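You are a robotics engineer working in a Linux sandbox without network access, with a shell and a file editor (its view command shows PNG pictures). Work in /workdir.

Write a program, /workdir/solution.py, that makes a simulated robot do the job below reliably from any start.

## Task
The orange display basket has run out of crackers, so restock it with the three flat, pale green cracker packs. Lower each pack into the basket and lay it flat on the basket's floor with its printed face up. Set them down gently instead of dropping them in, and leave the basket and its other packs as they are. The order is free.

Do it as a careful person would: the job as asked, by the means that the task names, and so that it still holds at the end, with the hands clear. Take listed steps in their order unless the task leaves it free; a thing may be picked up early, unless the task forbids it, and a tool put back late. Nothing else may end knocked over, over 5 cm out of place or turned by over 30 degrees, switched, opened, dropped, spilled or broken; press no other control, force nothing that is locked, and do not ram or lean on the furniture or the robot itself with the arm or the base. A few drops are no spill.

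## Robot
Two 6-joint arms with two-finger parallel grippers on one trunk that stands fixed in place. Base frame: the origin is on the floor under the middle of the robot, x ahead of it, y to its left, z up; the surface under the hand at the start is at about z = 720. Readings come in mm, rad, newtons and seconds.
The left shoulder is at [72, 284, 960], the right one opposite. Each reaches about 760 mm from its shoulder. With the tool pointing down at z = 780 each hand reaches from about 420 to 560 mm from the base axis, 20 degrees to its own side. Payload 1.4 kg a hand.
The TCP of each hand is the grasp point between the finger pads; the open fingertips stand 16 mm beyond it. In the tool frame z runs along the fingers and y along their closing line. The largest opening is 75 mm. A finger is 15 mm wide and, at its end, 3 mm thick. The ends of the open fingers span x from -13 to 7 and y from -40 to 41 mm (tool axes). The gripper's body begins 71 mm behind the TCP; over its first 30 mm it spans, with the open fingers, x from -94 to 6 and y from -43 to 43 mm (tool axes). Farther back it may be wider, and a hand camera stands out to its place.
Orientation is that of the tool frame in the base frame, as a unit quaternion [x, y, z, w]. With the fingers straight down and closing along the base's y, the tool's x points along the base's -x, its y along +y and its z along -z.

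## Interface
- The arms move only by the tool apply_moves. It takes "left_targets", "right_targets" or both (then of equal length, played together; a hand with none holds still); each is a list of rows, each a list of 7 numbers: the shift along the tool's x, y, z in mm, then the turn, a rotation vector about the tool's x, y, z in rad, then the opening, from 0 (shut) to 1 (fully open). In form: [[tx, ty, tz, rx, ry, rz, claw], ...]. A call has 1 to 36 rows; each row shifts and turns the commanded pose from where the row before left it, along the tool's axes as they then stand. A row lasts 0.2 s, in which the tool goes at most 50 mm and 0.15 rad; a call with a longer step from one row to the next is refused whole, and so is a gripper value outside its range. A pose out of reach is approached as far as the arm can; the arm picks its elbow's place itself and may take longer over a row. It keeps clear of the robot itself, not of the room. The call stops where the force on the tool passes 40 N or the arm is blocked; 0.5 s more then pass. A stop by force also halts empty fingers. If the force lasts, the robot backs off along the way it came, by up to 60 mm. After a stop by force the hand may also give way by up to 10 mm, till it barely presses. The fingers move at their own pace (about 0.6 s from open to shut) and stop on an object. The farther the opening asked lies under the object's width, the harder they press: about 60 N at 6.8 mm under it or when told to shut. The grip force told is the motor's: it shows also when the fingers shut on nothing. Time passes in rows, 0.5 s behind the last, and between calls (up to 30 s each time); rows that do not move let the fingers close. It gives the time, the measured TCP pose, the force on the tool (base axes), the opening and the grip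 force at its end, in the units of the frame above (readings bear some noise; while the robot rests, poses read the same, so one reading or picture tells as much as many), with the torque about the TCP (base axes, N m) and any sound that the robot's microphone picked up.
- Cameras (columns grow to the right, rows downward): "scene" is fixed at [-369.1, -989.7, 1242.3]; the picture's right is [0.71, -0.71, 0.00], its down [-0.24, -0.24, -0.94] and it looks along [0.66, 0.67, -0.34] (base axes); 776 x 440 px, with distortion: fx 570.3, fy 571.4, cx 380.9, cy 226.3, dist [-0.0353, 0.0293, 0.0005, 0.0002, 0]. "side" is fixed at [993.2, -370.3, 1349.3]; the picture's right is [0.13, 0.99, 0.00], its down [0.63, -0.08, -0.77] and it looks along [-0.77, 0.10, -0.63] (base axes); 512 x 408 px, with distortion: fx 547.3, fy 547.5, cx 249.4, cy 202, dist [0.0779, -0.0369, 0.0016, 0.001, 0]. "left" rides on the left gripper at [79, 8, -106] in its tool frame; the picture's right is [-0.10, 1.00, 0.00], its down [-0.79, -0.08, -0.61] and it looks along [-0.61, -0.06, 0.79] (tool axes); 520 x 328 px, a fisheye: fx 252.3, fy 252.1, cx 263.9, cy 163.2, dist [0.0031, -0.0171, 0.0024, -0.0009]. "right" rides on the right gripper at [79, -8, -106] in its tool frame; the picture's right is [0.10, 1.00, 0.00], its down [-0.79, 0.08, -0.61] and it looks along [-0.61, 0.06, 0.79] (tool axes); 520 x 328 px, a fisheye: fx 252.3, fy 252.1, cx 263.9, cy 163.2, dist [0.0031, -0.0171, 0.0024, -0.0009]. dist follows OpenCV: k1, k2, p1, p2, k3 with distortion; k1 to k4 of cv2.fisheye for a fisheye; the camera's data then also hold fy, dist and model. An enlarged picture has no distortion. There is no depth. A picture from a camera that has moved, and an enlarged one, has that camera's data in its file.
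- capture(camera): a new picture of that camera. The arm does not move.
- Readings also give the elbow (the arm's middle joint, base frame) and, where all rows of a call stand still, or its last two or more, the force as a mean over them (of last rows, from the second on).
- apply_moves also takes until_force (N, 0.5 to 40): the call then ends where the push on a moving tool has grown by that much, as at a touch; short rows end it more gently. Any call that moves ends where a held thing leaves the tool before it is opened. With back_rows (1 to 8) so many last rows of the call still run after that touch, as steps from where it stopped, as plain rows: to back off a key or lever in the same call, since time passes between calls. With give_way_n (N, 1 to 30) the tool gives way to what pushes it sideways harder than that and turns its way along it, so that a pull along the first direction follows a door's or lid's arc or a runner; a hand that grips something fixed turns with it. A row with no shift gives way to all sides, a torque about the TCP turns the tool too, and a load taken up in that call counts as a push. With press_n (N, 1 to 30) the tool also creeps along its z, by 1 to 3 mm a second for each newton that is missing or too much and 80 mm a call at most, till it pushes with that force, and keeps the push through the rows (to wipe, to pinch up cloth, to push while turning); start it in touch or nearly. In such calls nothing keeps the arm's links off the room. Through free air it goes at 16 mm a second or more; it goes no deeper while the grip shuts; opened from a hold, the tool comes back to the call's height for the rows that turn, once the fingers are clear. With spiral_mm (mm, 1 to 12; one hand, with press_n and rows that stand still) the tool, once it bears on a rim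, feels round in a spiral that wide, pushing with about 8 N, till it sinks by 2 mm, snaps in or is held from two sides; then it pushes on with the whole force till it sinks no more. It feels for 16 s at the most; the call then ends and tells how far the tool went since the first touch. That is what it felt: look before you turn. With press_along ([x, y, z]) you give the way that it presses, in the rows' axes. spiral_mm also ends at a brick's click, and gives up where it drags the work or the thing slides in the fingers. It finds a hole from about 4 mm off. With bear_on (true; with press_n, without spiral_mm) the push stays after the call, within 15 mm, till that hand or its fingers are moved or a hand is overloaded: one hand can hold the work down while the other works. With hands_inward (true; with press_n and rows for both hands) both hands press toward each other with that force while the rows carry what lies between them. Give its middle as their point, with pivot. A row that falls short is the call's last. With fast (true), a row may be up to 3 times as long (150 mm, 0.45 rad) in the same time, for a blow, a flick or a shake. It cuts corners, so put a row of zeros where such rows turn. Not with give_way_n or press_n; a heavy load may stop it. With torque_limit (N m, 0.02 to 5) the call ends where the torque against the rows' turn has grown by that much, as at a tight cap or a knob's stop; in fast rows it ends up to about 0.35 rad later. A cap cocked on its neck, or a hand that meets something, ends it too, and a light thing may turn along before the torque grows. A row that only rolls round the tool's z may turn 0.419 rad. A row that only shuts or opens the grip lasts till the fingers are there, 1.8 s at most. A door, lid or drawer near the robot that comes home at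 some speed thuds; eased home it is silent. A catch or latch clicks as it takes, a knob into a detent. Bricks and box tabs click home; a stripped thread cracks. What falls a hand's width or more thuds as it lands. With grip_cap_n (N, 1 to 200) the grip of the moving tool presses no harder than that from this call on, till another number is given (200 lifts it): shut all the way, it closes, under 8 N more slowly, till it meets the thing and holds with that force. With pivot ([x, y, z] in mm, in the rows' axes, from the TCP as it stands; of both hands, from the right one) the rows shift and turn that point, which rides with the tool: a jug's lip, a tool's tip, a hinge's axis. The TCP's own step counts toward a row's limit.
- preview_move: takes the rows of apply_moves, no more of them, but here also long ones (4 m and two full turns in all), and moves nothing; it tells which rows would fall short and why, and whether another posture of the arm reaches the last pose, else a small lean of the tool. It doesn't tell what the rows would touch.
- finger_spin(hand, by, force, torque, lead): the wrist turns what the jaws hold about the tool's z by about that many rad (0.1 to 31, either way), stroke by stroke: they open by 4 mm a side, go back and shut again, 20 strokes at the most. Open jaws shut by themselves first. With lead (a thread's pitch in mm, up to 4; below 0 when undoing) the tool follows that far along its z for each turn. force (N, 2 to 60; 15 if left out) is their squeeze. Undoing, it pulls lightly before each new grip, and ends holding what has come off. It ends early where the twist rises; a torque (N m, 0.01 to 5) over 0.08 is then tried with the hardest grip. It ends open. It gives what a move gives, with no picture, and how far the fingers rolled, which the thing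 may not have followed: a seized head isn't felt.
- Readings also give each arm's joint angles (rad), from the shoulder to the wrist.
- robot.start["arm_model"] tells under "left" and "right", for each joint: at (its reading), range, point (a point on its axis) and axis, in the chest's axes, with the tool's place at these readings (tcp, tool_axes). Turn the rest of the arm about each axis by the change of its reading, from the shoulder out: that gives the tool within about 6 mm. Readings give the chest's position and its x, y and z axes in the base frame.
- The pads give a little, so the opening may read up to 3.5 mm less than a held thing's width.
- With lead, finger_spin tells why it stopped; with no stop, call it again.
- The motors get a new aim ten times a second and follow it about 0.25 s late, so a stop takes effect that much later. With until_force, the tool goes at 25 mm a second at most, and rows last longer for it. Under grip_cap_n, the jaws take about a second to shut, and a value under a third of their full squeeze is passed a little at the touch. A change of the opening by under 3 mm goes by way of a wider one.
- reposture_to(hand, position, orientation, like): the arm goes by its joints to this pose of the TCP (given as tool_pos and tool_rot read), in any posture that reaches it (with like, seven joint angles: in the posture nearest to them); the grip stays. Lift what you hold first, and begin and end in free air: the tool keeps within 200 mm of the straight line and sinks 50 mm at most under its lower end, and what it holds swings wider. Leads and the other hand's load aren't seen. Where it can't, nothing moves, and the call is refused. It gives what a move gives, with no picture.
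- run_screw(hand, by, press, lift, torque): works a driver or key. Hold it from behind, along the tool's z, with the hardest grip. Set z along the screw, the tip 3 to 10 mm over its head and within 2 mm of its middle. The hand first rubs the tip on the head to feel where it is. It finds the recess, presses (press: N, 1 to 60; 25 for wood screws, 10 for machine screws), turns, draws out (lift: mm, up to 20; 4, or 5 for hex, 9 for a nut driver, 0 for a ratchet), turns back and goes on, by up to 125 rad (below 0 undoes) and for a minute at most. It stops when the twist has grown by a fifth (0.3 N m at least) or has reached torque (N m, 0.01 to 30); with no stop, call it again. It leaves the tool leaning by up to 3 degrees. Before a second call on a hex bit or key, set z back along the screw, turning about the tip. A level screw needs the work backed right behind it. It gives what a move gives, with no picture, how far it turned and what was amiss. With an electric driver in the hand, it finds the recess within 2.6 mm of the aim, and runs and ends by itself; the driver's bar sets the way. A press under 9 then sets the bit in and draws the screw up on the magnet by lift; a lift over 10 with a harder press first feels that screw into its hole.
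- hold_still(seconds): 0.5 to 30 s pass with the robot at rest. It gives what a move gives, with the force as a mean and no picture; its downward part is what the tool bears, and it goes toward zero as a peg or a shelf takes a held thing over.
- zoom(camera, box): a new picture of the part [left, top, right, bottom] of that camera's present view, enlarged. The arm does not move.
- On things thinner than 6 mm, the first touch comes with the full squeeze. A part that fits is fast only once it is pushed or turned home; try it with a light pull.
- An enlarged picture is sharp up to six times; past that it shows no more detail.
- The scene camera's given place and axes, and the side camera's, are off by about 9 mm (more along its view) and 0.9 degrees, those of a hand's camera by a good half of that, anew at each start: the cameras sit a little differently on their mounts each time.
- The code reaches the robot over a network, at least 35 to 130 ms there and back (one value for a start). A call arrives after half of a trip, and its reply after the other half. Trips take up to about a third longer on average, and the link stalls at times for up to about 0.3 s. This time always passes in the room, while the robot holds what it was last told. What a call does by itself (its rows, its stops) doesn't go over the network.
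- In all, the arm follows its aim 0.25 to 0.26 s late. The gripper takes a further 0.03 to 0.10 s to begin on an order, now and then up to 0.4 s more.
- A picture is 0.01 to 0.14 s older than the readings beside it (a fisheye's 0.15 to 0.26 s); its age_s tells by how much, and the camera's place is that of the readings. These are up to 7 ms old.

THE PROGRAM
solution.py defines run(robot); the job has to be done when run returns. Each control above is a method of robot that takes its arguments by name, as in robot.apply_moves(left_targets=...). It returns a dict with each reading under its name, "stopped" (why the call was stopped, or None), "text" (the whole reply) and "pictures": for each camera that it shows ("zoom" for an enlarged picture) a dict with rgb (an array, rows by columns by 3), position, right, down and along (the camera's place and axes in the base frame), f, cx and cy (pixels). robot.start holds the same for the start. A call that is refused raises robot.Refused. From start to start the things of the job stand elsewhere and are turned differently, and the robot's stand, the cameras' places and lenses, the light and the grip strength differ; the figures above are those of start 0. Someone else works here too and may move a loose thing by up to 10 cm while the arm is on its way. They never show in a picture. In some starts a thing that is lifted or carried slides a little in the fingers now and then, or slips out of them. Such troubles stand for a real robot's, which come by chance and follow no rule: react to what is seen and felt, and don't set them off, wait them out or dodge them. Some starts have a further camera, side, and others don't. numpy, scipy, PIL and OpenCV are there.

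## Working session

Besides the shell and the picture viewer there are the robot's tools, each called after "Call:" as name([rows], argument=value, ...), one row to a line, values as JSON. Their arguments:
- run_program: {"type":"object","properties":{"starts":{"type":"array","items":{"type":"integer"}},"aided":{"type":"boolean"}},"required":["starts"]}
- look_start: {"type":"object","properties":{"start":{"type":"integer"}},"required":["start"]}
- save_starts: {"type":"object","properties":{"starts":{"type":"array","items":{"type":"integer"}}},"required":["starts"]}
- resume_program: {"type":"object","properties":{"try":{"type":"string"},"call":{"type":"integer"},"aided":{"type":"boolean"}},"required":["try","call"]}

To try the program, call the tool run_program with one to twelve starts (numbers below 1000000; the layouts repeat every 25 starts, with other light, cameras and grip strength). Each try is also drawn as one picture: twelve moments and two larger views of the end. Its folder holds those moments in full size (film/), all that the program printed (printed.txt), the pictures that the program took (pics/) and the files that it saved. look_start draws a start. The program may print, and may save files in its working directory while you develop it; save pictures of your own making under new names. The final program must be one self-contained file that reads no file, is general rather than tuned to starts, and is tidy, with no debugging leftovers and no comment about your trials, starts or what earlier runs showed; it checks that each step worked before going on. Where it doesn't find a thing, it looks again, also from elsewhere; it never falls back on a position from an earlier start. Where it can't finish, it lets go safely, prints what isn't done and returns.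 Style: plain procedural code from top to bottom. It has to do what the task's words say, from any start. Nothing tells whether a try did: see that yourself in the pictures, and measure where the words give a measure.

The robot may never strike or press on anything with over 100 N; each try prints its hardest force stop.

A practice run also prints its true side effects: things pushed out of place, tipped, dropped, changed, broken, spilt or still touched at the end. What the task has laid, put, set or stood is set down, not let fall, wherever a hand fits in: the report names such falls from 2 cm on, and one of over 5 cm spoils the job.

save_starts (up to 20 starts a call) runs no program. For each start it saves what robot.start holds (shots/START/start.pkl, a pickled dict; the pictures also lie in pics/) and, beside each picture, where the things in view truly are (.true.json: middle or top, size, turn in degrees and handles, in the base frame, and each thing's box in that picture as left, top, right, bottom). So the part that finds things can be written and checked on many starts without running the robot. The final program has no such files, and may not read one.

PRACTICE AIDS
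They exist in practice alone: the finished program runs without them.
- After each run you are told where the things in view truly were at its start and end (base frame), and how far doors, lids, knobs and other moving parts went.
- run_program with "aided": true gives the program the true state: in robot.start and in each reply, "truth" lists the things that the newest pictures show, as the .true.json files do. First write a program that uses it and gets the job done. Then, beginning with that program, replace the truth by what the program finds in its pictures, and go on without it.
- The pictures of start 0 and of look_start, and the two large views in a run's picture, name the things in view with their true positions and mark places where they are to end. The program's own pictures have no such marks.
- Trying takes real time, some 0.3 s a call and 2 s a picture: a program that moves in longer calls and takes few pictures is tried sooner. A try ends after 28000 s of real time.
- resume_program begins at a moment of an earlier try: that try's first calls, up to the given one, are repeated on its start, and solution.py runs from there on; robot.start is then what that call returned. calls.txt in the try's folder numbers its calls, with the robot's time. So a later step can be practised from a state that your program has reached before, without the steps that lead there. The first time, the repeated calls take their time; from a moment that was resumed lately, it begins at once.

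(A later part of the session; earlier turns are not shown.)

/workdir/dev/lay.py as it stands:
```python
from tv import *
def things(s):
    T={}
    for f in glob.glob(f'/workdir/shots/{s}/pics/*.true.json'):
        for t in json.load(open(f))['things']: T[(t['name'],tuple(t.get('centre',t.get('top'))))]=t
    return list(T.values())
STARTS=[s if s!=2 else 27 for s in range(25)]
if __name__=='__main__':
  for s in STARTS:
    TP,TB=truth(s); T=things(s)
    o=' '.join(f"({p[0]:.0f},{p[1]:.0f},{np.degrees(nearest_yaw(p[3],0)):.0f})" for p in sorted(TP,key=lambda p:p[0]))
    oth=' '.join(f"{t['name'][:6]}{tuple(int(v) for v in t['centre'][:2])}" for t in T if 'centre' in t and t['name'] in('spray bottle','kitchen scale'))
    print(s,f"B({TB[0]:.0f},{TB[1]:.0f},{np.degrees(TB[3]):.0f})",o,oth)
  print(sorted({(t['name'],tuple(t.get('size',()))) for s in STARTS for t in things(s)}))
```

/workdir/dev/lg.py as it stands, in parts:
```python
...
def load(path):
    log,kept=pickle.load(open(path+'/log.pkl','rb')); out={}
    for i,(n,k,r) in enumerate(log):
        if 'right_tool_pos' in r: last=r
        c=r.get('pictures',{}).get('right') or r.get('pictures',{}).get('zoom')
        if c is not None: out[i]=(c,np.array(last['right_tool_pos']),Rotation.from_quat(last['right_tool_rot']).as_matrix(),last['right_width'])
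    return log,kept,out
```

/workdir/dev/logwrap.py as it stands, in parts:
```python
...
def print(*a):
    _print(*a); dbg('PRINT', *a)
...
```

```bash
cd /workdir && cat src/p5_job.py; cat dev/mk.sh dev/logwrap.py
```

```text
# ---------------------------------------------------------------- surveying

def look_from(hand, x, y, z, heading, lean):
    travel(hand, np.array([x, y, z], float), hand_axes(heading, lean))
    return look(hand)


def calibrate(hand):
    """Learn the camera's colour cast from the table, and how it sits on the hand from the fingertips."""
    pictures, gains = [], []
    for pose in TABLE_VIEWS:
        gains.append(table_gains(look_from(hand, *pose)["rgb"]))
        pictures.append(enlarged(hand, (hand["lens"]["cx"], 0), 0.84 * hand["lens"]["f"]))
        shift = mount_shift_from(pictures, hand["tcp"], hand["axes"])
        if len(pictures) > 1 and shift is not None:
            hand["gains"], hand["mount_shift"] = np.median([table_gains(each["rgb"]) for each in pictures], axis=0), shift
            keep('cal', (hand['gains'], shift)); dbg('cal', np.ravel(gains) * 100, np.ravel([table_gains(each["rgb"]) for each in pictures]) * 100, shift)
            return True
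    return False


def view_basket(hand, basket, heading):
    """Look down into the basket from one side. Gives the view and the basket's fit, if it is there."""
    x, y, _ = basket[:3] + yawed(heading) @ [-90, 0, 0]
    view = look_from(hand, x, y, CARRY_Z + 20, heading, 0.0)
    return view, fit_basket(view, basket)


def in_basket_frame(view, fit):
    tilt = turn(fit["tilt"])
    return view_in_frame(view, view["tcp"] + tilt @ (fit["place"][:3] - view["tcp"]), tilt @ yawed(fit["place"][3]))


def survey_basket(hand):
    """The basket's place, and views and cracker packs in its frame; None if it isn't to be seen."""
    for pose in BASKET_VIEWS:
        first = find_basket(look_from(hand, *pose))
        places, views, packs = [], [], []
        for heading in (1.3, 0.0, -1.0) if first else ():
            view, fit = view_basket(hand, first["place"], heading)
            dbg('  sight', fit and (fit['place'][:3], np.degrees(fit['place'][3:]), np.degrees(fit['tilt'][:2]), np.array([fit['seen'], fit['matched'], fit['overlap']]) * 100))
            if fit:
                places.append([*fit["place"][:2], TABLE_Z, fit["place"][3]])
                views.append(in_basket_frame(view, fit))
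                floor = with_bleached_packs(in_basket_frame(look_closely(hand, fit["place"], FLOOR_HALF), fit))
                keep('floorview', floor)
                packs += find_packs(floor, -BASKET_HALF, BASKET_HALF, FLOOR_Z - TABLE_Z, height_doubt=4, tilt_doubt=0.01)
        if len(views) > 1:
            dbg('  inside', [(p['place'][:3], round(p['place'][3], 2), round(p['matched'], 2), round(float(p['pale']), 2)) for p in packs])
            keep('views', views)
            return np.mean(places, axis=0), views, [pack["place"] for pack in distinct(packs)]
    return None


def sort_out(inside, set_places):
    """Part the packs in the basket into those that lie as they were set down and those that don't."""
    laid, strays = [], list(inside)
    for place in set_places:
        strays.sort(key=lambda pack: distance(pack, place))
        if strays and distance(strays[0], place) < 35:
            if np.all(pack_gaps(strays[0][None], np.reshape(laid, (-1, 4))) > -6):
                laid.append(strays.pop(0))
    return laid, strays


def survey_table(hand, basket, wanted):
    """Places of the packs outside the basket, nearest first. Looks from elsewhere while some are missing."""
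    packs = []
    for pose in TABLE_VIEWS:
        views = [look_from(hand, *pose), look_closely(hand, np.array([pose[0] + 120, pose[1], TABLE_Z, 0]), (200, 150))]
        for rough in distinct([fit for view in views for fit in find_packs(view, (150, -800), (820, 300), TABLE_Z)]):
            if np.any(np.abs(to_local(basket, rough["place"][:3])[:2]) > BASKET_HALF):
                fit = find_pack_near(hand, rough["place"])
                dbg('  table', rough['place'][:3], round(rough['matched'], 2), fit and (fit['place'][:3], np.degrees(fit['tilt'][:2]), round(fit['matched'], 2), round(float(fit['pale']), 2)))
                packs = distinct(packs + [fit] * bool(fit))
        if sum(fit["matched"] > 0.65 for fit in packs) >= wanted:
            break
    keep('table', packs)
    return np.reshape(sorted([*fit["place"][:2], TABLE_Z, fit["place"][3]] for fit in packs), (-1, 4))


def find_pack_near(hand, place):
    """The fit of the pack that lies within 40 mm of a place, from a close look; or None."""
    fits = find_packs(look_closely(hand, place, PACK_HALF + 35), place - 120, place + 120, place[2])
    for fit in fits:
        if distance(fit["place"], place) < 40:
            fit["place"][3] = nearest_yaw(fit["place"][3], place[3])
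            return fit
    return None


def find_slots(sizes, basket, views, laid, count):
    """The room round the basket's parts and its stock, and the best slots for the next pack, if there are any."""
    for packs, glare_reach in [(count, 80), (count, 0), (1, 0)]:
        room = room_over(to_base(basket, np.vstack([basket_tops(), find_stock(views, glare_reach)])))
        slots = best_slots(free_slots(sizes, room, basket), places_in_base(basket, laid), packs)
        keep('stock', find_stock(views, glare_reach))
        if slots and (slots[0][5] > 8 or not glare_reach):
            break
    return room, slots


# ---------------------------------------------------------------- handling packs

def home_in(hand, place, pose_for, heights):
    """Come down over a pack, finding it anew at each height. Gives its last fit, or None if it is gone."""
    fit = {"place": place, "tilt": np.zeros(3)}
    tcp, axes = pose_for(fit)
    if not travel(hand, np.array([*tcp[:2], CARRY_Z]), axes):
        return None
    for height in heights:
        if not sink(hand, tcp + UP * height, axes):
            hand["caution"] += 6
            return None
        fit = find_pack_near(hand, fit["place"])
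        dbg('  home', height, fit and (fit['place'][:3], np.degrees(fit['place'][3:]), np.degrees(fit['tilt'][:2]), round(float(fit['matched']), 2), (pose_for(fit)[0] - hand['tcp']) @ yawed(heading_of(axes))))
        if not fit or distance(fit["place"], place) > 30 or abs(fit["place"][3] - place[3]) > 0.3:
            return None
        tcp, axes = pose_for(fit)
    return fit


def slide(hand, place, heading, lean, ahead, shift):
    """Set the fingertips on a pack and draw it over the table."""
    def pose_for(fit):
        axes = hand_axes(heading, lean)
        return grip_point(fit["place"], axes, ahead) + UP * PACK_THICK, turn(fit["tilt"]) @ axes

    fit = home_in(hand, place, pose_for, np.geomspace(np.interp(lean, [0.3, 0.65], [100, 42]), 18, 3))
    if fit:
        tcp, axes = pose_for(fit)
        set_claw(hand, SLIDE_OPENING)
        if touch_down(hand, tcp, axes):
            follow(hand, [(hand["aim"] + shift + 8 * unit(shift), axes)], step=12)
            dbg('    slide', hand['tcp'] - tcp, hand['tcp'] - hand['aim'])
        lift_off(hand)
        set_claw(hand, OPENING)


def holding(hand):
    return hand["claw"] == 0 and abs(hand["width"] - 2 * PACK_HALF[1] + 1.5) < 4.5


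def pick(hand, place, lean):
    """Grip a pack across its middle and raise it a little. Gives the hand's pose at the grip, or None."""
    def pose_for(fit):
        axes = hand_axes(fit["place"][3], lean)
        return grip_point(fit["place"], axes), turn(fit["tilt"]) @ axes

    fit = home_in(hand, place, pose_for, np.geomspace(np.interp(lean, [0.3, 0.5], [110, 75]), 29, 3))
    if not fit:
        return None
    tcp, axes = pose_for(fit)
    down = touch_down(hand, tcp, axes)
    fit = fit_pack(look_closely(hand, fit["place"], PACK_HALF + 20), fit["place"])
    dbg('  down', down, fit and ((pose_for(fit)[0] - hand["tcp"]) @ yawed(heading_of(axes)), np.degrees(turn_vector(hand['axes'].T @ pose_for(fit)[1]))))
    if down and fit and np.all(np.abs((pose_for(fit)[0] - hand["tcp"]) @ yawed(heading_of(axes))) < [7, 5, 7]):
        set_claw(hand, 0)
        dbg('  grip', hand['width'])
        if not holding(hand):
            set_claw(hand, OPENING)
    tcp = hand["tcp"]
    lift_off(hand)
    return (tcp, axes) if holding(hand) else None


def hold_is_true(hand, lean):
    """Whether the pack is still in the fingers, and sits there as it was gripped."""
    if not holding(hand):
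        return False
    offset = grip_point(np.zeros(3), hand_axes(0, lean))
    level = hand["axes"] @ hand_axes(0, lean).T
    middle = hand["tcp"] - level @ offset
    hand["held"] = []
    view = look_closely(hand, np.array([*middle, heading_of(hand["axes"])]), PACK_HALF + 20)
    fit = fit_pack(view_in_frame(view, middle, level), np.zeros(4), tilt_doubt=0.15)
    dbg('  hold', hand['width'], fit and (fit['place'][:3], np.degrees(fit['place'][3:]), np.degrees(fit['tilt'][:2]), round(float(fit['matched']), 2)))
    hand["held"] = [(PACK_HULL * 1.1 - offset) @ hand_axes(0, lean)]
    return bool(fit) and np.all(np.abs(fit["place"]) < [12, 5, 7, 0.15]) and np.linalg.norm(fit["tilt"]) < 0.25


def let_go(hand):
    set_claw(hand, OPENING)
    hand["held"] = []


def set_down(hand, tcp, axes, at_any_touch=False):
    """Lower the held pack until it bears on the ground under that pose, then let go. Tells whether it did."""
    if hand["tcp"][2] > tcp[2] + 35 and not sink(hand, tcp + UP * 25, axes) and not at_any_touch:
        return False
    down = (touch_down(hand, tcp, axes) or at_any_touch) and holding(hand)
    dbg('  floor', down, hand['tcp'] - tcp)
    if down:
        let_go(hand)
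    lift_off(hand)
    return down


def basket_has_stayed(hand, basket):
    """Check the basket's place from where the hand is, and in doubt from over its middle."""
    def agrees(fit):
        dbg('  basket', fit and ((fit['place'] - basket)[:3], np.degrees((fit['place'] - basket)[3:]), np.degrees(fit['tilt'][:2]), np.array([fit['seen'], fit['matched'], fit['overlap']]) * 100))
        keep('laybasket', fit)
        return bool(fit) and distance(fit["place"], basket) < 18 and abs(fit["place"][3] - basket[3]) < 0.1

    return agrees(fit_basket(look(hand), basket)) or agrees(view_basket(hand, basket, 0.0)[1])


def lay(hand, source, basket, slot):
    """Lay the held pack in a slot on the basket's floor; in trouble, put it back. Tells whether it was laid."""
    lean = slot[4]
    axes = hand_axes(slot[3], lean)
    tcp = grip_point(slot, axes)
    above = np.array([*tcp[:2], CARRY_Z])
    if (hold_is_true(hand, lean) and travel(hand, above, axes) and basket_has_stayed(hand, basket)
            and travel(hand, above, axes) and hold_is_true(hand, lean) and set_down(hand, tcp, axes)):
        keep('laid', (basket, slot))
        return True
    if holding(hand):
        print("The pack can't be laid as planned, so it goes back to where it was.")
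        if distance(hand["tcp"], source[0]) > 30:
            travel(hand, np.array([*source[0][:2], CARRY_Z]), source[1])
        set_down(hand, *source, at_any_touch=True)
    let_go(hand)
    return False


# ---------------------------------------------------------------- the job

def restock(hand):
    """Lay the packs in the basket one by one. Gives what isn't done, or None."""
    if not calibrate(hand):
        return "the hand's camera doesn't show the fingertips clearly, so no pack was moved"
    survey, laid = None, []
    for _ in range(24):
        if not survey:
            survey = survey_basket(hand)
            if not survey:
                return "the basket isn't to be seen"
            basket, views, inside = survey
            unseen = [place for place in laid if all(distance(place, pack) > 35 for pack in inside)]
            laid, strays = sort_out(inside, laid)
            laid += unseen[len(strays):]
            missing = PACK_COUNT - len(laid)
            dbg('basket', basket, 'laid', np.ravel(laid), 'strays', np.ravel(strays), 'unseen', len(unseen))
            keep('survey', (basket, laid))
            if not missing:
                return None
            room, slots = find_slots(hand["sizes"], basket, views, laid, missing)
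            if not slots:
                return f"the basket's floor has no room within reach for {missing} more"
        packs = places_in_base(basket, strays) if strays else survey_table(hand, basket, missing)
        if not len(packs):
            return f"{missing} of the packs can't be found"
        step = plan_step(hand["sizes"], room, slots, packs, hand["caution"])
        dbg('step', step, step and 'slot' in step and to_local(basket, step['slot'][:3]))
        if not step:
            return f"{len(packs)} of the packs can't be reached"
        if "slide" in step:
            slide(hand, step["pack"], *step["slide"])
            continue
        slot = step["slot"]
        source = pick(hand, step["pack"], slot[4])
        if source:
            survey = None
            if lay(hand, source, basket, slot):
                laid.append(np.array([*to_local(basket, slot[:3]), slot[3] - basket[3]]))
    return "not all packs could be laid in the basket"


def run(robot):
    left = take_hand(robot, "left")
    rise(left, LEFT_REST[2])
    travel(left, LEFT_REST, hand_axes(0))
    hand = take_hand(robot, "right")
    undone = restock(hand)
    look_from(hand, *TABLE_VIEWS[0])
    print(f"Not done: {undone}." if undone else "All three cracker packs lie on the basket's floor.")
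cd /workdir; cat src/p[1-5]*.py dev/logwrap.py > solution.py; python3 -m py_compile solution.py; rm -rf __pycache__


import pickle, time
np.set_printoptions(precision=1, suppress=True, linewidth=200)
class _Rec:
    def __init__(s, r): s._r = r; s.start = r.start; s.Refused = r.Refused; s.log = [('start', {}, dict(r.start))]; s.t = 0
    def __getattr__(s, n):
        f = getattr(s._r, n)
        def g(**k):
            r = f(**k); s.log.append((n, k, dict(r))); s.t = r.get('time', s.t)
            for l in r['text'].splitlines():
                if any(w in l for w in ('sound', 'heard', 'thud', 'out of reach', 'microphone')): dbg('TEXT', l)
            return r
        return g
_run = run
_R = []
def dbg(*a):
    import re
    t = ' '.join(str(round(float(x), 2) if isinstance(x, (float, np.floating)) else x) for x in a)
    t = re.sub(r'(?<=\S) +', ' ', re.sub(r'array|np.float64|[(),]', '', t)).replace('[ ', '[')
    open('dbg.txt', 'a').write(f'[{len(_R[0].log) - 1} {_R[0].t:.0f}s] {t}\n')
_print = print
def print(*a):
    _print(*a); dbg('PRINT', *a)
def keep(tag, x):
    _R[0].kept.append((tag, len(_R[0].log) - 1, x))
def run(robot):
    r = _Rec(robot); r.kept = []; _R[:] = [r]
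    try:
        _run(r)
    finally:
        pickle.dump((r.log, r.kept), open('log.pkl', 'wb'))
```

```bash
cd /workdir && ls runs | tail -20 && grep -v -E '^\S+ \S+ +(sink|td|up) ' runs/016_start23/dbg.txt | cut -c1-260
```

```text
008_start11
008_start14
008_start21
009_start14
009_start21
009_start9
010_start1
010_start21
011_start0
011_start11
011_start14
011_start21
011_start23
011_start4
012_start14
012_start21
015_start0
016_start0
016_start111
016_start23
[8 8s] cal [100. 104.9 118.6 100. 105. 119.1] [100. 104.8 118.7 100. 104.9 119.1] [-3.4 1.4 1.2]
[12 16s]   sight [483.3 -104.4 722.4] [2.6] [2. -1.2] [53.8 39. 76.5]
[15 19s]   sight [473.2 -96. 719.3] [1.8] [1.5 -2. ] [44.4 27. 71.4]
[18 22s]   sight [469.1 -107. 724.5] [2.1] [4.5 -2. ] [62.1 36.7 74.7]
[19 22s]   inside []
[19 22s] basket [475.2 -102.4 720. 0. ] laid [] strays [] unseen 0
[23 27s]   table [413. -481.2 721.1] 1.0 [413.1 -481.7 722. ] [-0.4 -2. ] 1.0 0.86
[24 27s]   table [720.5 -409.5 722.1] 1.0 [717.9 -407. 731.8] [0.1 -1.1] 0.96 0.86
[25 27s]   table [519.4 -493. 723.7] 0.82 [520.7 -493.6 722.9] [0.1 -2.3] 0.94 0.86
[25 27s] step {'pack': [413.1 -481.7 720. 1.2] 'slot': [596.7 -34.1 726. 0. 0.5 16.3]} [124. 63.7 6. ]
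[31 36s]   home 75.0 [408.2 -484.5 721.5] [67.7] [1.4 -3. ] 1.0 [-4.7 3.3 -74.5]
[33 38s]   home 46.64 [406.7 -485.6 721.7] [67.7] [1.3 -3. ] 0.99 [-2.9 0.6 -47. ]
[35 39s]   home 29.0 [406.8 -484.2 721.1] [68.1] [1.6 -3. ] 0.98 [-0.3 -0. -28.4]
[46 46s]   down True [2.6 -0.6 -4. ] [0.5 1. -0.5]
[47 48s]   grip 66.4
[51 50s]   hold 66.4 [0.4 -0.5 -2. ] [-1.1] [-1.7 1.3] 0.6
[54 57s]   basket [9.8 -2.3 11.3] [1.1] [3.9 -2.6] [31.5 20.8 80. ]
[56 59s]   hold 66.4 [1.8 -0.4 -4.2] [-0.5] [-0.4 2.9] 0.59
[79 79s]   floor True [21.6 11.6 8.9]
[80 80s] TEXT right hand out of reach approached as far as the arm can: row 1 row 1: the arm can't take that pose from this posture; short by 0.0 mm and 0.105 rad
[80 80s] PRINT The arm didn't get to its aim: it is out of reach
[93 96s]   sight [483.9 -104.4 722.5] [2.5] [2. -1.] [53.5 40.2 77.1]
[96 99s]   sight [473.6 -97.4 719.3] [1.9] [1.8 -1.9] [43.8 26.4 69.7]
[99 102s]   sight [468.9 -107.1 725.5] [2.] [4.5 -1.7] [61.3 35.6 75.6]
[100 102s]   inside [[146.8 71.2 3.9] 0.05 0.78 0.89]
[100 102s] basket [475.5 -103. 720. 0. ] laid [146.8 71.2 3.9 0.1] strays [] unseen 0
[104 106s]   table [719. -411. 721.8] 1.0 [716.4 -407.2 731. ] [0.2 -1.2] 0.96 0.86
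[105 106s]   table [519.2 -493.2 723.4] 0.81 [519.8 -493.8 722.4] [0.1 -2.4] 0.94 0.86
[106 106s]   table [665.3 23.3 717.8] 0.73 [671.8 -2. 713.8] [0.6 2.9] 0.82 0.88
[106 106s] step {'pack': [519.8 -493.8 720. 1.2] 'slot': [501.8 -52.4 726. 0. 0.1 28.1]} [28.2 49.6 6. ]
[111 114s]   home 110.0 [521.6 -492.2 721.5] [70.4] [1.4 -3.2] 1.0 [2.1 3.3 -109.7]
[114 116s]   home 56.48 [519.7 -492.7 721.8] [70.2] [1.5 -3.2] 1.0 [-2.3 2.5 -69.3]
[117 118s]   home 29.0 [518.6 -491.7 720.4] [70.2] [1.4 -3.2] 1.0 [1.1 2.8 -30.7]
[130 128s]   down True [2.8 1.1 -1.6] [-0.6 -0.3 -0. ]
[131 129s]   grip 66.0
[135 132s]   hold 66.0 [2.1 -0.8 -1.2] [-0.] [-0.2 -0.2] 0.65
[138 138s]   basket [7.5 1.1 1.9] [0.5] [2.8 -1.8] [36.7 25.4 78.4]
[140 140s]   hold 66.0 [2.3 0.3 -2.9] [0.4] [0.6 -0.3] 0.67
[149 149s]   floor True [2. 1.6 9. ]
[158 161s]   sight [485. -104.9 722.6] [2.8] [2.1 -0.8] [52.2 38.9 76.5]
[161 164s]   sight [473.2 -96.7 719.6] [1.9] [1.6 -1.9] [44.6 26. 70.2]
[164 167s]   sight [469.4 -107. 724.4] [2.] [4.5 -1.9] [62.3 35.8 73.4]
[165 167s]   inside [[26.9 58. 1.8] -0.01 0.98 0.87 [31.8 50.2 0.6] -0.0 1.0 0.89 [31.6 44.3 -0.5] 0.0 1.0 0.87 [147.3 70.8 2.9] 0.06 0.84 0.9]
[165 167s] basket [475.9 -102.8 720. 0. ] laid [147.3 70.8 2.9 0.1 31.8 50.2 0.6 -0. ] strays [] unseen 0
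[169 172s]   table [718.6 -410.5 722.8] 1.0 [716.3 -407.4 731.5] [0.2 -1.3] 0.96 0.86
[170 172s]   table [694.5 41.3 717.4] 0.86 None
[170 172s] step {'pack': [716.3 -407.4 720. 1.6] 'slide': -0.1623463335422602 0.65 -18 [-195. 0. 0.]} False
[177 182s]   home 42.0 [720.8 -404.1 730.2] [93.6] [0.2 -1.7] 0.97 [0.1 4.7 -39. ]
[179 183s]   home 27.5 [716.6 -401.7 730.2] [94.] [-0.1 -0.1] 0.69 [2.3 3.8 -2.5]
[181 184s]   home 18.0 [720.8 -401.7 731. ] [93.8] [0.1 -1.4] 0.94 [-0.1 1. -21.3]
[187 193s]     slide [-204.7 2.7 0.5] [-0.7 2. -3.3]
[195 200s]   table [719.3 -408.6 721.3] 1.0 [715.4 -406.4 730.5] [-0. -1.2] 0.96 0.86
[196 200s]   table [694.3 41.5 717.3] 0.83 None
[196 200s] step {'pack': [715.4 -406.4 720. 1.6] 'slide': -0.16098292942973197 0.65 -18 [-195. 0. 0.]} False
[199 207s]     BLOCKED [662.3 -397.9 830.8] [-7.5 0.6 -28.5]
[204 212s]   table [717.8 -408.9 721.5] 1.0 [713.9 -406.8 730.9] [0.1 -1.4] 0.96 0.86
[205 212s]   table [683.6 39.9 717.4] 0.87 None
[205 212s] step {'pack': [713.9 -406.8 720. 1.6] 'slide': -0.16199671408095084 0.65 -18 [-195. 0. 0.]} False
[212 222s]   home 42.0 [736.8 -390. 740.9] [183.3] [-1.8 5.2] 0.79 [8.7 20. -52.3]
[217 228s]   table [718.1 -409.9 722.8] 1.0 [714.9 -406.7 731.5] [-0.2 -1.2] 0.96 0.86
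[218 228s]   table [686.5 41.5 717.4] 0.83 None
[218 228s] step {'pack': [714.9 -406.7 720. 1.6] 'slide': -0.16158664927213512 0.65 -18 [-195. 0. 0.]} False
[220 234s]     BLOCKED [657.6 -398.2 873.1] [-11.1 -0.5 -32.6]
[225 238s]   table [718.9 -410.3 722.2] 1.0 [714.8 -407. 731. ] [-0.1 -1.3] 0.96 0.86
[226 238s]   table [693.2 39.2 717.3] 0.8 None
[226 238s] step {'pack': [714.8 -407. 720. 1.6] 'slide': -0.16209381480735413 0.65 -18 [-195. -90. 0.]} False
[233 249s]   home 42.0 [716.9 -402.3 728.5] [94.4] [0.1 -1.4] 0.97 [-0.1 4.2 -29.6]
[235 250s]   home 27.5 [717.5 -400.5 729.6] [93.6] [-0.3 -1.1] 0.78 [6.7 4.8 -11.2]
[237 251s]   home 18.0 [721.3 -402. 732.4] [94.1] [-0. -2.2] 0.97 [-0.2 -1.5 -23.8]
[246 262s]     slide [-197. -93.8 -0.8] [4.9 1.5 1.7]
[255 271s]   table [523.4 -491.7 720.4] 0.9 [522.9 -490.8 721.6] [0.1 -2.4] 0.96 0.87
[255 271s] step {'pack': [522.9 -490.8 720. -1.4] 'slot': [545.4 -149.8 726. 0. 0.2 33. ]} [67.6 -49.6 6. ]
[260 279s]   home 110.0 [521.3 -495.5 722.3] [-77.7] [0.5 -2.4] 0.99 [6.5 -0.9 -99.9]
[263 281s]   home 56.48 [518.1 -496.1 720.7] [-77.8] [0.7 -2.2] 0.99 [-3.3 -6.6 -69.9]
[266 283s]   home 29.0 [517.5 -496.1 721.1] [-77.9] [0.6 -2.7] 1.0 [-1.4 -2.1 -39. ]
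[281 294s]   down True [-1.9 -2.6 -2.6] [1.2 0.3 0.1]
[282 295s]   grip 66.5
[286 298s]   hold 66.5 [-2.1 -1.4 -2.7] [-0.2] [-0.5 0.6] 0.69
[289 304s]   basket [3.2 -5.6 3.8] [-0.] [2.7 -3.4] [31.9 24.8 78.8]
[291 306s]   hold 66.5 [1.2 0.6 -4.6] [-0.] [-0.4 0.1] 0.66
[292 307s]     BLOCKED [566. -141.9 895.9] [24.1 8.6 -7.6]
[292 307s] PRINT The pack can't be laid as planned so it goes back to where it was.
[309 325s]   floor True [4.9 -2.4 0.2]
[318 341s]   sight [485.3 -104.6 722.9] [2.6] [2. -0.8] [52.6 39.3 76.4]
[321 344s]   sight [473.3 -96. 719.5] [1.9] [1.5 -2. ] [44.7 25.7 69.8]
[324 347s]   sight [469.1 -106.8 724.6] [2.] [4.5 -1.9] [62.3 34.9 73.2]
[325 347s]   inside [[26.7 57.9 1.8] -0.01 0.99 0.87 [31.8 50.1 0.8] -0.0 1.0 0.89 [31.9 44.3 -0.4] 0.01 1.0 0.87 [147.5 70.8 3.2] 0.06 0.81 0.9]
[325 347s] basket [475.9 -102.5 720. 0. ] laid [147.5 70.8 3.2 0.1 31.8 50.1 0.8 -0. ] strays [] unseen 0
[329 352s]   table [527.7 -495.4 720.6] 0.86 [527.5 -494.5 721.1] [0.1 -2.3] 0.93 0.86
[330 352s]   table [691.9 40.7 717.3] 0.85 None
[330 352s] step {'pack': [527.5 -494.5 720. -1.4] 'slot': [545.4 -149.5 726. 0. 0.2 33.3]} [67.6 -49.6 6. ]
[335 359s]   home 110.0 [523. -497.3 718. ] [-77.8] [0.9 -1.6] 0.99 [1.2 -5.5 -105.5]
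[338 362s]   home 56.48 [524.1 -498.9 721.5] [-77.9] [0.6 -2.5] 0.99 [-0.4 -2.3 -64.6]
[341 364s]   home 29.0 [522.6 -498.7 720.6] [-77.9] [0.5 -2.6] 1.0 [-2.6 -4.4 -39.1]
[356 374s]   down True [-0.4 0.1 -3. ] [0.1 -0. 0.1]
[357 376s]   grip 66.3
[362 379s]   hold 66.3 [-0.5 -1.1 -2.6] [-0.3] [-0. 0.3] 0.69
[365 385s]   basket [4.2 -6.9 3.8] [0.1] [2.8 -3.4] [31.5 24.7 78.7]
[367 386s]   hold 66.3 [2.9 0.3 -4.5] [0.] [-0.1 0.1] 0.68
[368 388s]     BLOCKED [561.8 -142.8 915.6] [22.4 7.7 11.5]
[368 388s] PRINT The pack can't be laid as planned so it goes back to where it was.
[385 406s]   floor True [2.5 -1.3 0.1]
[396 423s]   sight [484.3 -103.2 723.2] [2.6] [1.9 -0.9] [53. 39.1 76.5]
[399 426s]   sight [472.6 -95.7 719.1] [1.8] [1.5 -2. ] [45.1 26.2 69.9]
[402 429s]   sight [469.5 -106.8 724.5] [2.] [4.4 -1.8] [61.5 34.2 73.6]
[403 429s]   inside [[26.9 56.7 1.7] -0.01 0.99 0.87 [32.3 50.1 0.7] -0.0 1.0 0.88 [31.4 44.2 -0.3] 0.0 1.0 0.87 [146.7 71. 3.6] 0.05 0.79 0.89]
[403 429s] basket [475.4 -101.9 720. 0. ] laid [146.7 71. 3.6 0. 32.3 50.1 0.7 -0. ] strays [] unseen 0
[407 434s]   table [530.7 -496.6 720.8] 0.84 [530.2 -495.2 721.3] [0. -2.5] 0.92 0.86
[408 434s]   table [690. 35.2 717.4] 0.81 None
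[409 434s]   table [604.2 -469.3 722.9] 0.76 None
[409 434s] step {'pack': [530.2 -495.2 720. -1.3] 'slot': [544.9 -148.9 726. 0. 0.2 36.9]} [67.6 -49.6 6. ]
[412 440s]     BLOCKED [552.1 -500.1 897.6] [23.6 -9.4 11.2]
[417 445s]   table [691.4 44.6 717.2] 0.86 None
[418 445s]   table [531.3 -495.7 720.4] 0.86 [530.8 -494.1 721.1] [0.1 -2.5] 0.93 0.86
[418 445s] step {'pack': [530.8 -494.1 720. -1.3] 'slot': [544.9 -148.9 726. 0. 0.2 36.9]} [67.6 -49.6 6. ]
[423 453s]   home 110.0 [531. -499.3 722.4] [-77.1] [0.5 -2.4] 1.0 [5.6 -1.1 -103.1]
[426 455s]   home 56.48 [527.5 -500.7 722.3] [-77.4] [0.6 -2.4] 0.99 [-0.5 -5.3 -65.8]
[429 457s]   home 29.0 [526.6 -500.9 721.1] [-77.3] [0.6 -2.7] 1.0 [-3.6 -4.1 -45.4]
[446 469s]   down True [-2. -0.6 -2.8] [0.6 -0. 0.1]
[447 471s]   grip 66.6
[450 474s]   hold 66.6 [-2.5 -1. -2.6] [-0.3] [-0.3 0.2] 0.68
[453 479s]   basket [5.4 -7.2 4.5] [0.3] [2.8 -3.2] [32.2 24.8 79.7]
[455 481s]   hold 66.6 [0.7 0.7 -3.3] [0.] [-0.6 0.4] 0.64
[469 494s]   floor True [3.5 2.6 3.3]
[477 506s]   sight [481.7 -103.8 723. ] [2.5] [2. -1.3] [56.1 39.5 75.9]
[480 509s]   sight [475.2 -97.7 719.8] [2.] [2. -1.6] [49.4 27. 69.8]
[483 512s]   sight [469.8 -106.5 724.1] [2.] [4.5 -1.9] [63.7 35.3 72.2]
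[484 512s]   inside [[28.1 57.6 1.4] -0.01 0.84 0.87 [69. -38.1 -0.6] -0.0 0.84 0.87 [30.6 50.3 1. ] -0.0 1.0 0.89 [73.9 -45.1 -0.7] -0.0 1.0 0.92 [31.1 44.6 0.1] 0.0 1.0 0.87 [74.1 -51.7 1.4] -0.0 0.9 0.87 [147.3 70.9 2.3] 0.06 0.88 0.89]
[484 512s] basket [475.6 -102.7 720. 0. ] laid [147.3 70.9 2.3 0.1 30.6 50.3 1. -0. 73.9 -45.1 -0.7 -0. ] strays [] unseen 0
[486 517s] PRINT All three cracker packs lie on the basket's floor.
```

```bash
cd /workdir && awk -F'[][ ]' '{n=$2+0; if ((n>=56 && n<=90)|| (n>=170 && n<=222) || (n>=290&&n<=293) || (n>=455&&n<=470)) print}' runs/016_start23/dbg.txt | cut -c1-200; ls runs/016_start23; cat runs/016_start23/printed.txt
```

```text
[56 59s]   hold 66.4 [1.8 -0.4 -4.2] [-0.5] [-0.4 2.9] 0.59
[57 60s]     sink [-23.3 -12.3 135.3] [-2.4 0.2 1.4]
[58 61s]     sink [-10. -4.7 101.2] [-1.8 1.3 0.4]
[59 62s]     sink [-1.1 -1.2 77.2] [0.7 2. 9.4]
[60 64s]     sink [-3.2 -2. 21.6] [-2.5 0.1 -3. ]
[61 65s]     sink [-0.2 -0.4 6. ] [-2.7 -0.3 3. ]
[62 66s]     td [-0.3 -0.1 29.4] [-2.9 -0.3 4.9]
[63 66s]     td [2.4 1.6 26.5] [-0.5 1.4 5.5]
[64 67s]     td [-1.1 -0.5 16.4] [-2.2 0.3 -1.1]
[65 68s]     td [-0. 0.3 15.7] [-2. 0.8 1.7]
[66 69s]     td [1.9 1.2 15.4] [-0.1 1.7 4.9]
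[67 69s]     td [2. 1.7 14.9] [0. 2.2 7.9]
[68 70s]     td [3.8 2.2 14.4] [1.8 2.8 10.9]
[69 71s]     td [5.1 2.9 13.8] [3. 3.5 13.8]
[70 72s]     td [7.1 4.1 13.6] [5. 4.8 17.1]
[71 72s]     td [9.9 4.9 13.2] [7.8 5.7 20.2]
[72 73s]     td [11. 5.9 12.1] [8.8 6.8 22.6]
[73 74s]     td [13.4 7.3 11.4] [11.2 8.3 25.4]
[74 75s]     td [15.5 8. 11. ] [13.3 9. 28.5]
[75 76s]     td [17.7 8.7 10.5] [15.4 9.8 31.5]
[76 76s]     td [20.1 10.1 9.8] [17.8 11.3 34.3]
[77 77s]     td [21.2 10.8 9.4] [18.8 12. 37.4]
[78 78s]     td [21.5 10.4 9.1] [19.2 11.7 40.6]
[79 79s]     td [22.1 10.8 8.9] [19.7 12.1 43.9]
[79 79s]   floor True [21.6 11.6 8.9]
[80 80s] TEXT right hand out of reach approached as far as the arm can: row 1 row 1: the arm can't take that pose from this posture; short by 0.0 mm and 0.105 rad
[80 80s] PRINT The arm didn't get to its aim: it is out of reach
[81 81s]     up [-2.1 -2.1 -3.8]
[82 82s]     up [-2.1 -1.9 -3.4]
[83 83s]     up [-1.9 -1.8 -3. ]
[84 84s]     up [-4.9 -2.2 -2.9]
[85 84s]     up [-4.5 -2.2 -2.2]
[86 85s]     up [-4.1 -0.3 0.5]
[87 86s]     up [-0.8 -0.3 9.5]
[170 172s]   table [694.5 41.3 717.4] 0.86 None
[170 172s] step {'pack': [716.3 -407.4 720. 1.6] 'slide': -0.1623463335422602 0.65 -18 [-195. 0. 0.]} False
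[172 177s]     sink [-21.5 3.6 127.2] [0.5 -0.2 10.4]
[173 178s]     sink [-14.9 3.8 77.6] [1.4 1. -2. ]
[174 179s]     sink [-7.5 2. 64.7] [1.7 1.7 2.8]
[175 181s]     sink [0.6 0.2 28.9] [2.3 1.9 1.7]
[176 182s]     sink [3.7 -1.3 7.1] [6. 0.6 8.8]
[177 182s]   home 42.0 [720.8 -404.1 730.2] [93.6] [0.2 -1.7] 0.97 [0.1 4.7 -39. ]
[178 183s]     sink [-7.1 -1. -25. ] [-1.2 -0.4 -16.2]
[179 183s]   home 27.5 [716.6 -401.7 730.2] [94.] [-0.1 -0.1] 0.69 [2.3 3.8 -2.5]
[180 184s]     sink [4.1 -0.9 4.2] [2.9 -1.3 3.5]
[181 184s]   home 18.0 [720.8 -401.7 731. ] [93.8] [0.1 -1.4] 0.94 [-0.1 1. -21.3]
[183 186s]     td [-5.6 -0.4 1. ] [-2.9 -0.2 -13.3]
[184 187s]     td [4.2 -0.4 16.4] [2.9 -1.4 5.6]
[185 188s]     td [3.3 -0. 12.3] [2. -0.9 5. ]
[186 188s]     td [0.6 -0.6 4. ] [1.5 -1.4 0.2]
[187 193s]     slide [-204.7 2.7 0.5] [-0.7 2. -3.3]
[188 194s]     up [6.2 -1.3 4.5]
[189 195s]     up [4.9 -0.8 11.1]
[195 200s]   table [719.3 -408.6 721.3] 1.0 [715.4 -406.4 730.5] [-0. -1.2] 0.96 0.86
[196 200s]   table [694.3 41.5 717.3] 0.83 None
[196 200s] step {'pack': [715.4 -406.4 720. 1.6] 'slide': -0.16098292942973197 0.65 -18 [-195. 0. 0.]} False
[198 206s]     sink [-12.5 1.5 134.2] [4.9 -1.2 16.7]
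[199 207s]     BLOCKED [662.3 -397.9 830.8] [-7.5 0.6 -28.5]
[204 212s]   table [717.8 -408.9 721.5] 1.0 [713.9 -406.8 730.9] [0.1 -1.4] 0.96 0.86
[205 212s]   table [683.6 39.9 717.4] 0.87 None
[205 212s] step {'pack': [713.9 -406.8 720. 1.6] 'slide': -0.16199671408095084 0.65 -18 [-195. 0. 0.]} False
[207 218s]     sink [-17.1 3.1 122.9] [-0.3 -2. 4.3]
[208 219s]     sink [-14.7 4.2 64.1] [-3.2 0.3 -16.1]
[209 220s]     sink [2.6 0.7 84.6] [3.4 0.3 12.2]
[210 221s]     sink [-10.2 2.3 -0.7] [-6.8 2.5 -16.6]
[211 222s]     sink [11.1 -1.5 31.2] [4.3 1. 15.3]
[212 222s]   home 42.0 [736.8 -390. 740.9] [183.3] [-1.8 5.2] 0.79 [8.7 20. -52.3]
[217 228s]   table [718.1 -409.9 722.8] 1.0 [714.9 -406.7 731.5] [-0.2 -1.2] 0.96 0.86
[218 228s]   table [686.5 41.5 717.4] 0.83 None
[218 228s] step {'pack': [714.9 -406.7 720. 1.6] 'slide': -0.16158664927213512 0.65 -18 [-195. 0. 0.]} False
[220 234s]     BLOCKED [657.6 -398.2 873.1] [-11.1 -0.5 -32.6]
[291 306s]   hold 66.5 [1.2 0.6 -4.6] [-0.] [-0.4 0.1] 0.66
[292 307s]     BLOCKED [566. -141.9 895.9] [24.1 8.6 -7.6]
[292 307s] PRINT The pack can't be laid as planned so it goes back to where it was.
[455 481s]   hold 66.6 [0.7 0.7 -3.3] [0.] [-0.6 0.4] 0.64
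[456 482s]     sink [-7.4 -2.2 141.6] [-0.6 1.3 7.5]
[457 483s]     sink [-0.2 0.3 97.9] [-0.7 1.6 5.2]
[458 484s]     sink [-0.4 1. 63.6] [-1.1 2.6 2. ]
[459 486s]     sink [1.4 0.6 38.9] [0.4 3.2 7.5]
[460 487s]     sink [-1.1 -0.6 2.3] [-0.7 2.6 9.9]
[461 488s]     td [-3.4 -1.5 19.7] [-3.7 1.1 5.8]
[462 488s]     td [0.5 -0.3 14.4] [-2.2 1.3 4. ]
[463 489s]     td [0.1 -0.3 11.1] [-2.2 1.1 4.2]
[464 490s]     td [0.6 -0.3 8.9] [-1.6 0.9 5.5]
[465 491s]     td [1.2 -0.1 6.6] [-0.5 0.9 6.7]
[466 491s]     td [3.2 0.6 4.3] [2.3 1.6 7.9]
[467 492s]     td [3.4 1.5 4.2] [4.7 3. 11.3]
[468 493s]     td [3.6 1.4 3.6] [4.9 2.9 14.2]
[469 494s]     td [3.6 2.5 3.3] [4.9 4. 17.4]
[469 494s]   floor True [3.5 2.6 3.3]
calls.txt
dbg.txt
film
film.png
log.pkl
pics
printed.txt
solution.py
The arm didn't get to its aim: it is out of reach
The pack can't be laid as planned, so it goes back to where it was.
The pack can't be laid as planned, so it goes back to where it was.
All three cracker packs lie on the basket's floor.
```

```bash
cd /workdir && cat dev/lg.py; cat dev/show.py; cat > dev/t1.py <<'E'
import sys,pickle,numpy as np
np.set_printoptions(precision=1, suppress=True, linewidth=220)
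log,kept=pickle.load(open(f'runs/{sys.argv[1]}/log.pkl','rb'))
for rng in sys.argv[2:]:
    a,b=map(int,rng.split('-'))
    for i in range(a,b+1):
        n,k,r=log[i]
        rows=np.array(k.get('right_targets',[[0]*7]))
        if 'right_tool_pos' in r:
            print(i,n,r.get('time'),len(rows),rows[:,:3].sum(0),np.degrees(rows[:,3:6].sum(0)),np.array(r['right_tool_pos']),np.array(r['right_force']),np.degrees(r['right_joint angles']),r['stopped'])
        else: print(i,n,r.get('time'),[ (np.array(p['position'])) for p in r['pictures'].values()])
    print()
E
python3 dev/t1.py 016_start23 54-82 205-213 289-294
```

```text
from lay import *
def load(path):
    log,kept=pickle.load(open(path+'/log.pkl','rb')); out={}
    for i,(n,k,r) in enumerate(log):
        if 'right_tool_pos' in r: last=r
        c=r.get('pictures',{}).get('right') or r.get('pictures',{}).get('zoom')
        if c is not None: out[i]=(c,np.array(last['right_tool_pos']),Rotation.from_quat(last['right_tool_rot']).as_matrix(),last['right_width'])
    return log,kept,out
# python3 show.py run cols scale idx|a-b ...  (pictures by log index)
from lg import *
log,kept,P=load('../runs/'+sys.argv[1]); cols=int(sys.argv[2]); sc=float(sys.argv[3]); ims=[]
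for a in sys.argv[4:]:
    lo,hi=(a.split('-')*2)[:2]
    for i in P:
        if int(lo)<=i<=int(hi): ims.append(cv2.putText(cv2.resize(P[i][0]['rgb'][:,:,::-1],(520,328)),str(i),(5,320),0,.8,(0,255,255),2))
ims+=[ims[0]*0]*(-len(ims)%cols)
cv2.imwrite('a.png',cv2.resize(np.vstack([np.hstack(ims[i:i+cols]) for i in range(0,len(ims),cols)]),None,fx=sc,fy=sc,interpolation=cv2.INTER_AREA))
54 capture None [array([433.9, -64.1, 988.6])]
55 apply_moves 58.8 4 [-0.  0.  0.] [0. 0. 0.] [555.4 -50.6 937.4] [-5.  -3.2 -2.9] [ 28.6  56.2   0.   32.9  64.4 102.2  23.1] None
56 zoom None [array([434.9, -63. , 991.8])]
57 apply_moves 60.1 3 [ 6.7  4.3 35.2] [0. 0. 0.] [564.  -46.7 902.3] [-8.4 -4.3 -3.3] [ 28.5  59.9   0.   33.9  60.7 102.2  23.1] None
58 apply_moves 61.2 3 [ 4.5  6.1 35.2] [0. 0. 0.] [577.3 -39.1 868.2] [-10.7  -5.7  -0.9] [ 28.6  66.2   0.   29.5  58.6 102.2  23.2] None
59 apply_moves 62.4 3 [10.1  2.5 32.2] [0. 0. 0.] [586.2 -35.6 844.2] [-0.3 -0.3  1.6] [ 28.5  68.2   0.   31.2  53.9 102.2  23.1] None
60 apply_moves 63.8 4 [19.7  1.1 38.4] [0. 0. 0.] [584.1 -36.4 788.6] [4.3 2.7 0.4] [ 28.5  70.2   0.   39.6  44.6 102.2  23.2] None
61 apply_moves 64.9 3 [ 7.5  1.8 20.5] [0. 0. 0.] [587.1 -34.8 773. ] [-5.7 -3.4  0.8] [ 28.5  71.9   0.   40.   42.1 102.2  23.2] None
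62 apply_moves 65.7 1 [1.6 0.2 3.1] [0. 0. 0.] [587.  -34.6 771.4] [-4.8 -3.2  1. ] [ 28.5  72.1   0.   39.9  41.9 102.2  23.2] None
63 apply_moves 66.4 1 [1.5 0.1 3.2] [0. 0. 0.] [589.6 -32.8 768.5] [1.7 1.9 0.4] [ 28.5  73.    0.   39.   41.6 102.2  23.2] None
64 apply_moves 67.2 1 [ 3.2 -1.1  2.3] [0. 0. 0.] [586.2 -35.  758.4] [4.5 2.3 0. ] [ 28.5  73.2   0.   40.5  40.5 102.2  23.2] None
65 apply_moves 67.9 1 [1.  0.4 3.4] [0. 0. 0.] [587.2 -34.1 757.7] [1.5 0.9 0.1] [ 28.5  73.3   0.   40.6  40.1 102.2  23.2] None
66 apply_moves 68.7 1 [1.7 0.  3.1] [0. 0. 0.] [589.1 -33.2 757.4] [2.3 2.4 1.4] [ 28.5  73.3   0.   40.7  39.4 102.2  23.2] None
67 apply_moves 69.4 1 [1.7 0.  3.1] [0. 0. 0.] [589.2 -32.7 756.9] [-1.7 -0.4  0. ] [ 28.5  73.4   0.   40.8  39.2 102.2  23.2] None
68 apply_moves 70.2 1 [1.7 0.  3.1] [0. 0. 0.] [591.  -32.1 756.4] [-4.8 -1.3  2. ] [ 28.5  73.4   0.   41.   38.5 102.2  23.2] None
69 apply_moves 71.0 1 [1.7 0.  3.1] [0. 0. 0.] [592.2 -31.4 755.8] [-6.8 -5.   3.1] [ 28.5  73.6   0.   40.8  38.2 102.2  23.2] None
70 apply_moves 71.7 1 [1.7 0.  3.1] [0. 0. 0.] [594.2 -30.1 755.6] [-0.7 -0.3  2.5] [ 28.6  73.8   0.   40.7  37.6 102.2  23.2] None
71 apply_moves 72.5 1 [1.7 0.  3.1] [0. 0. 0.] [597.  -29.2 755.2] [4.4 2.3 1.9] [ 28.5  74.    0.   40.6  36.8 102.2  23.2] None
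72 apply_moves 73.2 1 [1.7 0.  3.1] [0. 0. 0.] [598.  -28.1 754.1] [-7.3 -3.7  4.5] [ 28.5  74.2   0.   40.6  36.2 102.2  23.2] None
73 apply_moves 74.1 1 [1.7 0.  3.1] [0. 0. 0.] [600.4 -26.6 753.4] [-12.3  -8.6   5.3] [ 28.6  74.4   0.   40.5  35.5 102.2  23.2] None
74 apply_moves 74.8 1 [1.7 0.  3.1] [0. 0. 0.] [602.5 -25.9 753. ] [-5.6 -2.3  5.4] [ 28.5  74.6   0.   40.4  34.9 102.2  23.2] None
75 apply_moves 75.6 1 [1.7 0.  3.1] [0. 0. 0.] [604.6 -25.1 752.5] [-1.5  0.4  5.3] [ 28.5  74.8   0.   40.3  34.3 102.2  23.2] None
76 apply_moves 76.3 1 [1.7 0.  3.1] [0. 0. 0.] [607.  -23.6 751.8] [1.7 0.7 5.6] [ 28.5  74.9   0.   40.5  33.2 102.2  23.2] None
77 apply_moves 77.1 1 [1.7 0.  3.1] [0. 0. 0.] [608.  -22.9 751.4] [-3.3 -1.2  8.5] [ 28.5  75.    0.   40.7  32.6 102.2  23.2] None
78 apply_moves 77.8 1 [1.7 0.  3.1] [0. 0. 0.] [608.4 -23.2 751.1] [-8.1 -4.   7.4] [ 28.5  75.    0.   40.7  32.5 102.2  23.2] None
79 apply_moves 78.6 1 [1.7 0.  3.1] [0. 0. 0.] [608.9 -22.8 750.9] [-3.8 -1.2  8.8] [ 28.5  75.2   0.   40.3  32.6 102.2  23.2] None
80 apply_moves 80.1 2 [0. 0. 0.] [0. 0. 0.] [609.7 -21.7 754.4] [-3.6 -2.   0.2] [ 28.6  74.8   0.   40.4  32.6 102.3  23.2] None
81 apply_moves 81.2 3 [-8.3  2.9 -2.6] [0. 0. 0.] [607.7 -23.9 750.6] [-4.  -0.9  8.5] [ 28.7  70.1   0.   52.3  22.3 103.   23.1] None
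82 apply_moves 82.0 1 [-5.1  1.8 -4.9] [0. 0. 0.] [607.7 -23.7 751. ] [-9.3 -4.1  6.6] [ 28.7  70.3   0.   51.5  23.  103.1  23.2] None

205 zoom None [array([ 244.1, -447.8, 1095.5])]
206 apply_moves 216.6 15 [-295.7   65.8  139. ] [  2.9 -37.2   8.6] [ 650.5 -398.7  929. ] [ 3.7 -1.1 -0.1] [-9.5 59.5  0.  31.5 53.1 89.7 -0.5] None
207 apply_moves 217.8 3 [ 5.4  2.2 31.3] [-0.  0. -0.] [ 667.9 -399.   911.1] [-11.7   1.6  -1.5] [-9.3 64.7  0.  26.3 51.6 89.7 -0.3] None
208 apply_moves 218.9 3 [19.  -0.3 33.9] [0. 0. 0.] [ 670.3 -397.9  852.3] [15.6 -3.6  0.2] [-9.2 67.1  0.  34.1 43.5 89.7 -0.2] None
209 apply_moves 219.9 2 [-4.2 -1.7 13. ] [0. 0. 0.] [ 687.6 -401.4  872.8] [-7.   2.2  1.5] [-9.2 73.1  0.  18.9 49.2 89.7 -0.2] None
210 apply_moves 221.2 4 [36.1 -1.1 43.5] [0. 0. 0.] [ 674.8 -399.8  787.5] [11.3 -2.2 -1.5] [-9.3 72.   0.  39.1 34.  89.7 -0.2] None
211 apply_moves 222.2 2 [-8.3 -0.6  6.3] [0. 0. 0.] [ 696.1 -403.6  819.4] [-14.8   2.    0.7] [-9.3 74.7  0.  28.2 37.9 89.7 -0.2] None
212 zoom None [array([ 566.9, -390.1,  850.3])]
213 apply_moves 224.7 9 [ -47.4    0.1 -128.4] [0. 0. 0.] [ 655.  -397.6  932.6] [ 6.5 -1.1  2.5] [-9.4 60.2  0.  29.8 53.2 89.7 -0.3] None

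289 capture None [array([ 422.7, -164.2, 1015.5])]
290 apply_moves 305.6 3 [ 0. -0. -0.] [0. 0. 0.] [ 519.4 -155.3  925.1] [-1.2  0.3 -2.1] [17.2 55.8  0.  34.  80.6 92.9 15. ] None
291 zoom None [array([ 422.7, -164.3, 1015.6])]
292 apply_moves 306.8 3 [-14.3   4.5  35.1] [-0.  0. -0.] [ 566.  -141.9  895.9] [ 0.7  0.4 -3.1] [17.1 69.1  0.  15.  79.8 92.9 14.8] None
293 apply_moves 308.4 5 [ 12.7  -5.1 -34.7] [0. 0. 0.] [ 545.9 -148.5  923.8] [-1.6  1.  -4.1] [17.  59.6  0.  27.2 78.5 92.9 14.7] None
294 apply_moves 311.7 14 [-166.  -260.6   28.8] [13.3 -1.9 79. ] [ 521.6 -492.8  933.5] [-10.9   4.3  -5.4] [-24.2  55.5   0.   32.6  81.1  97.5  53. ] None
```

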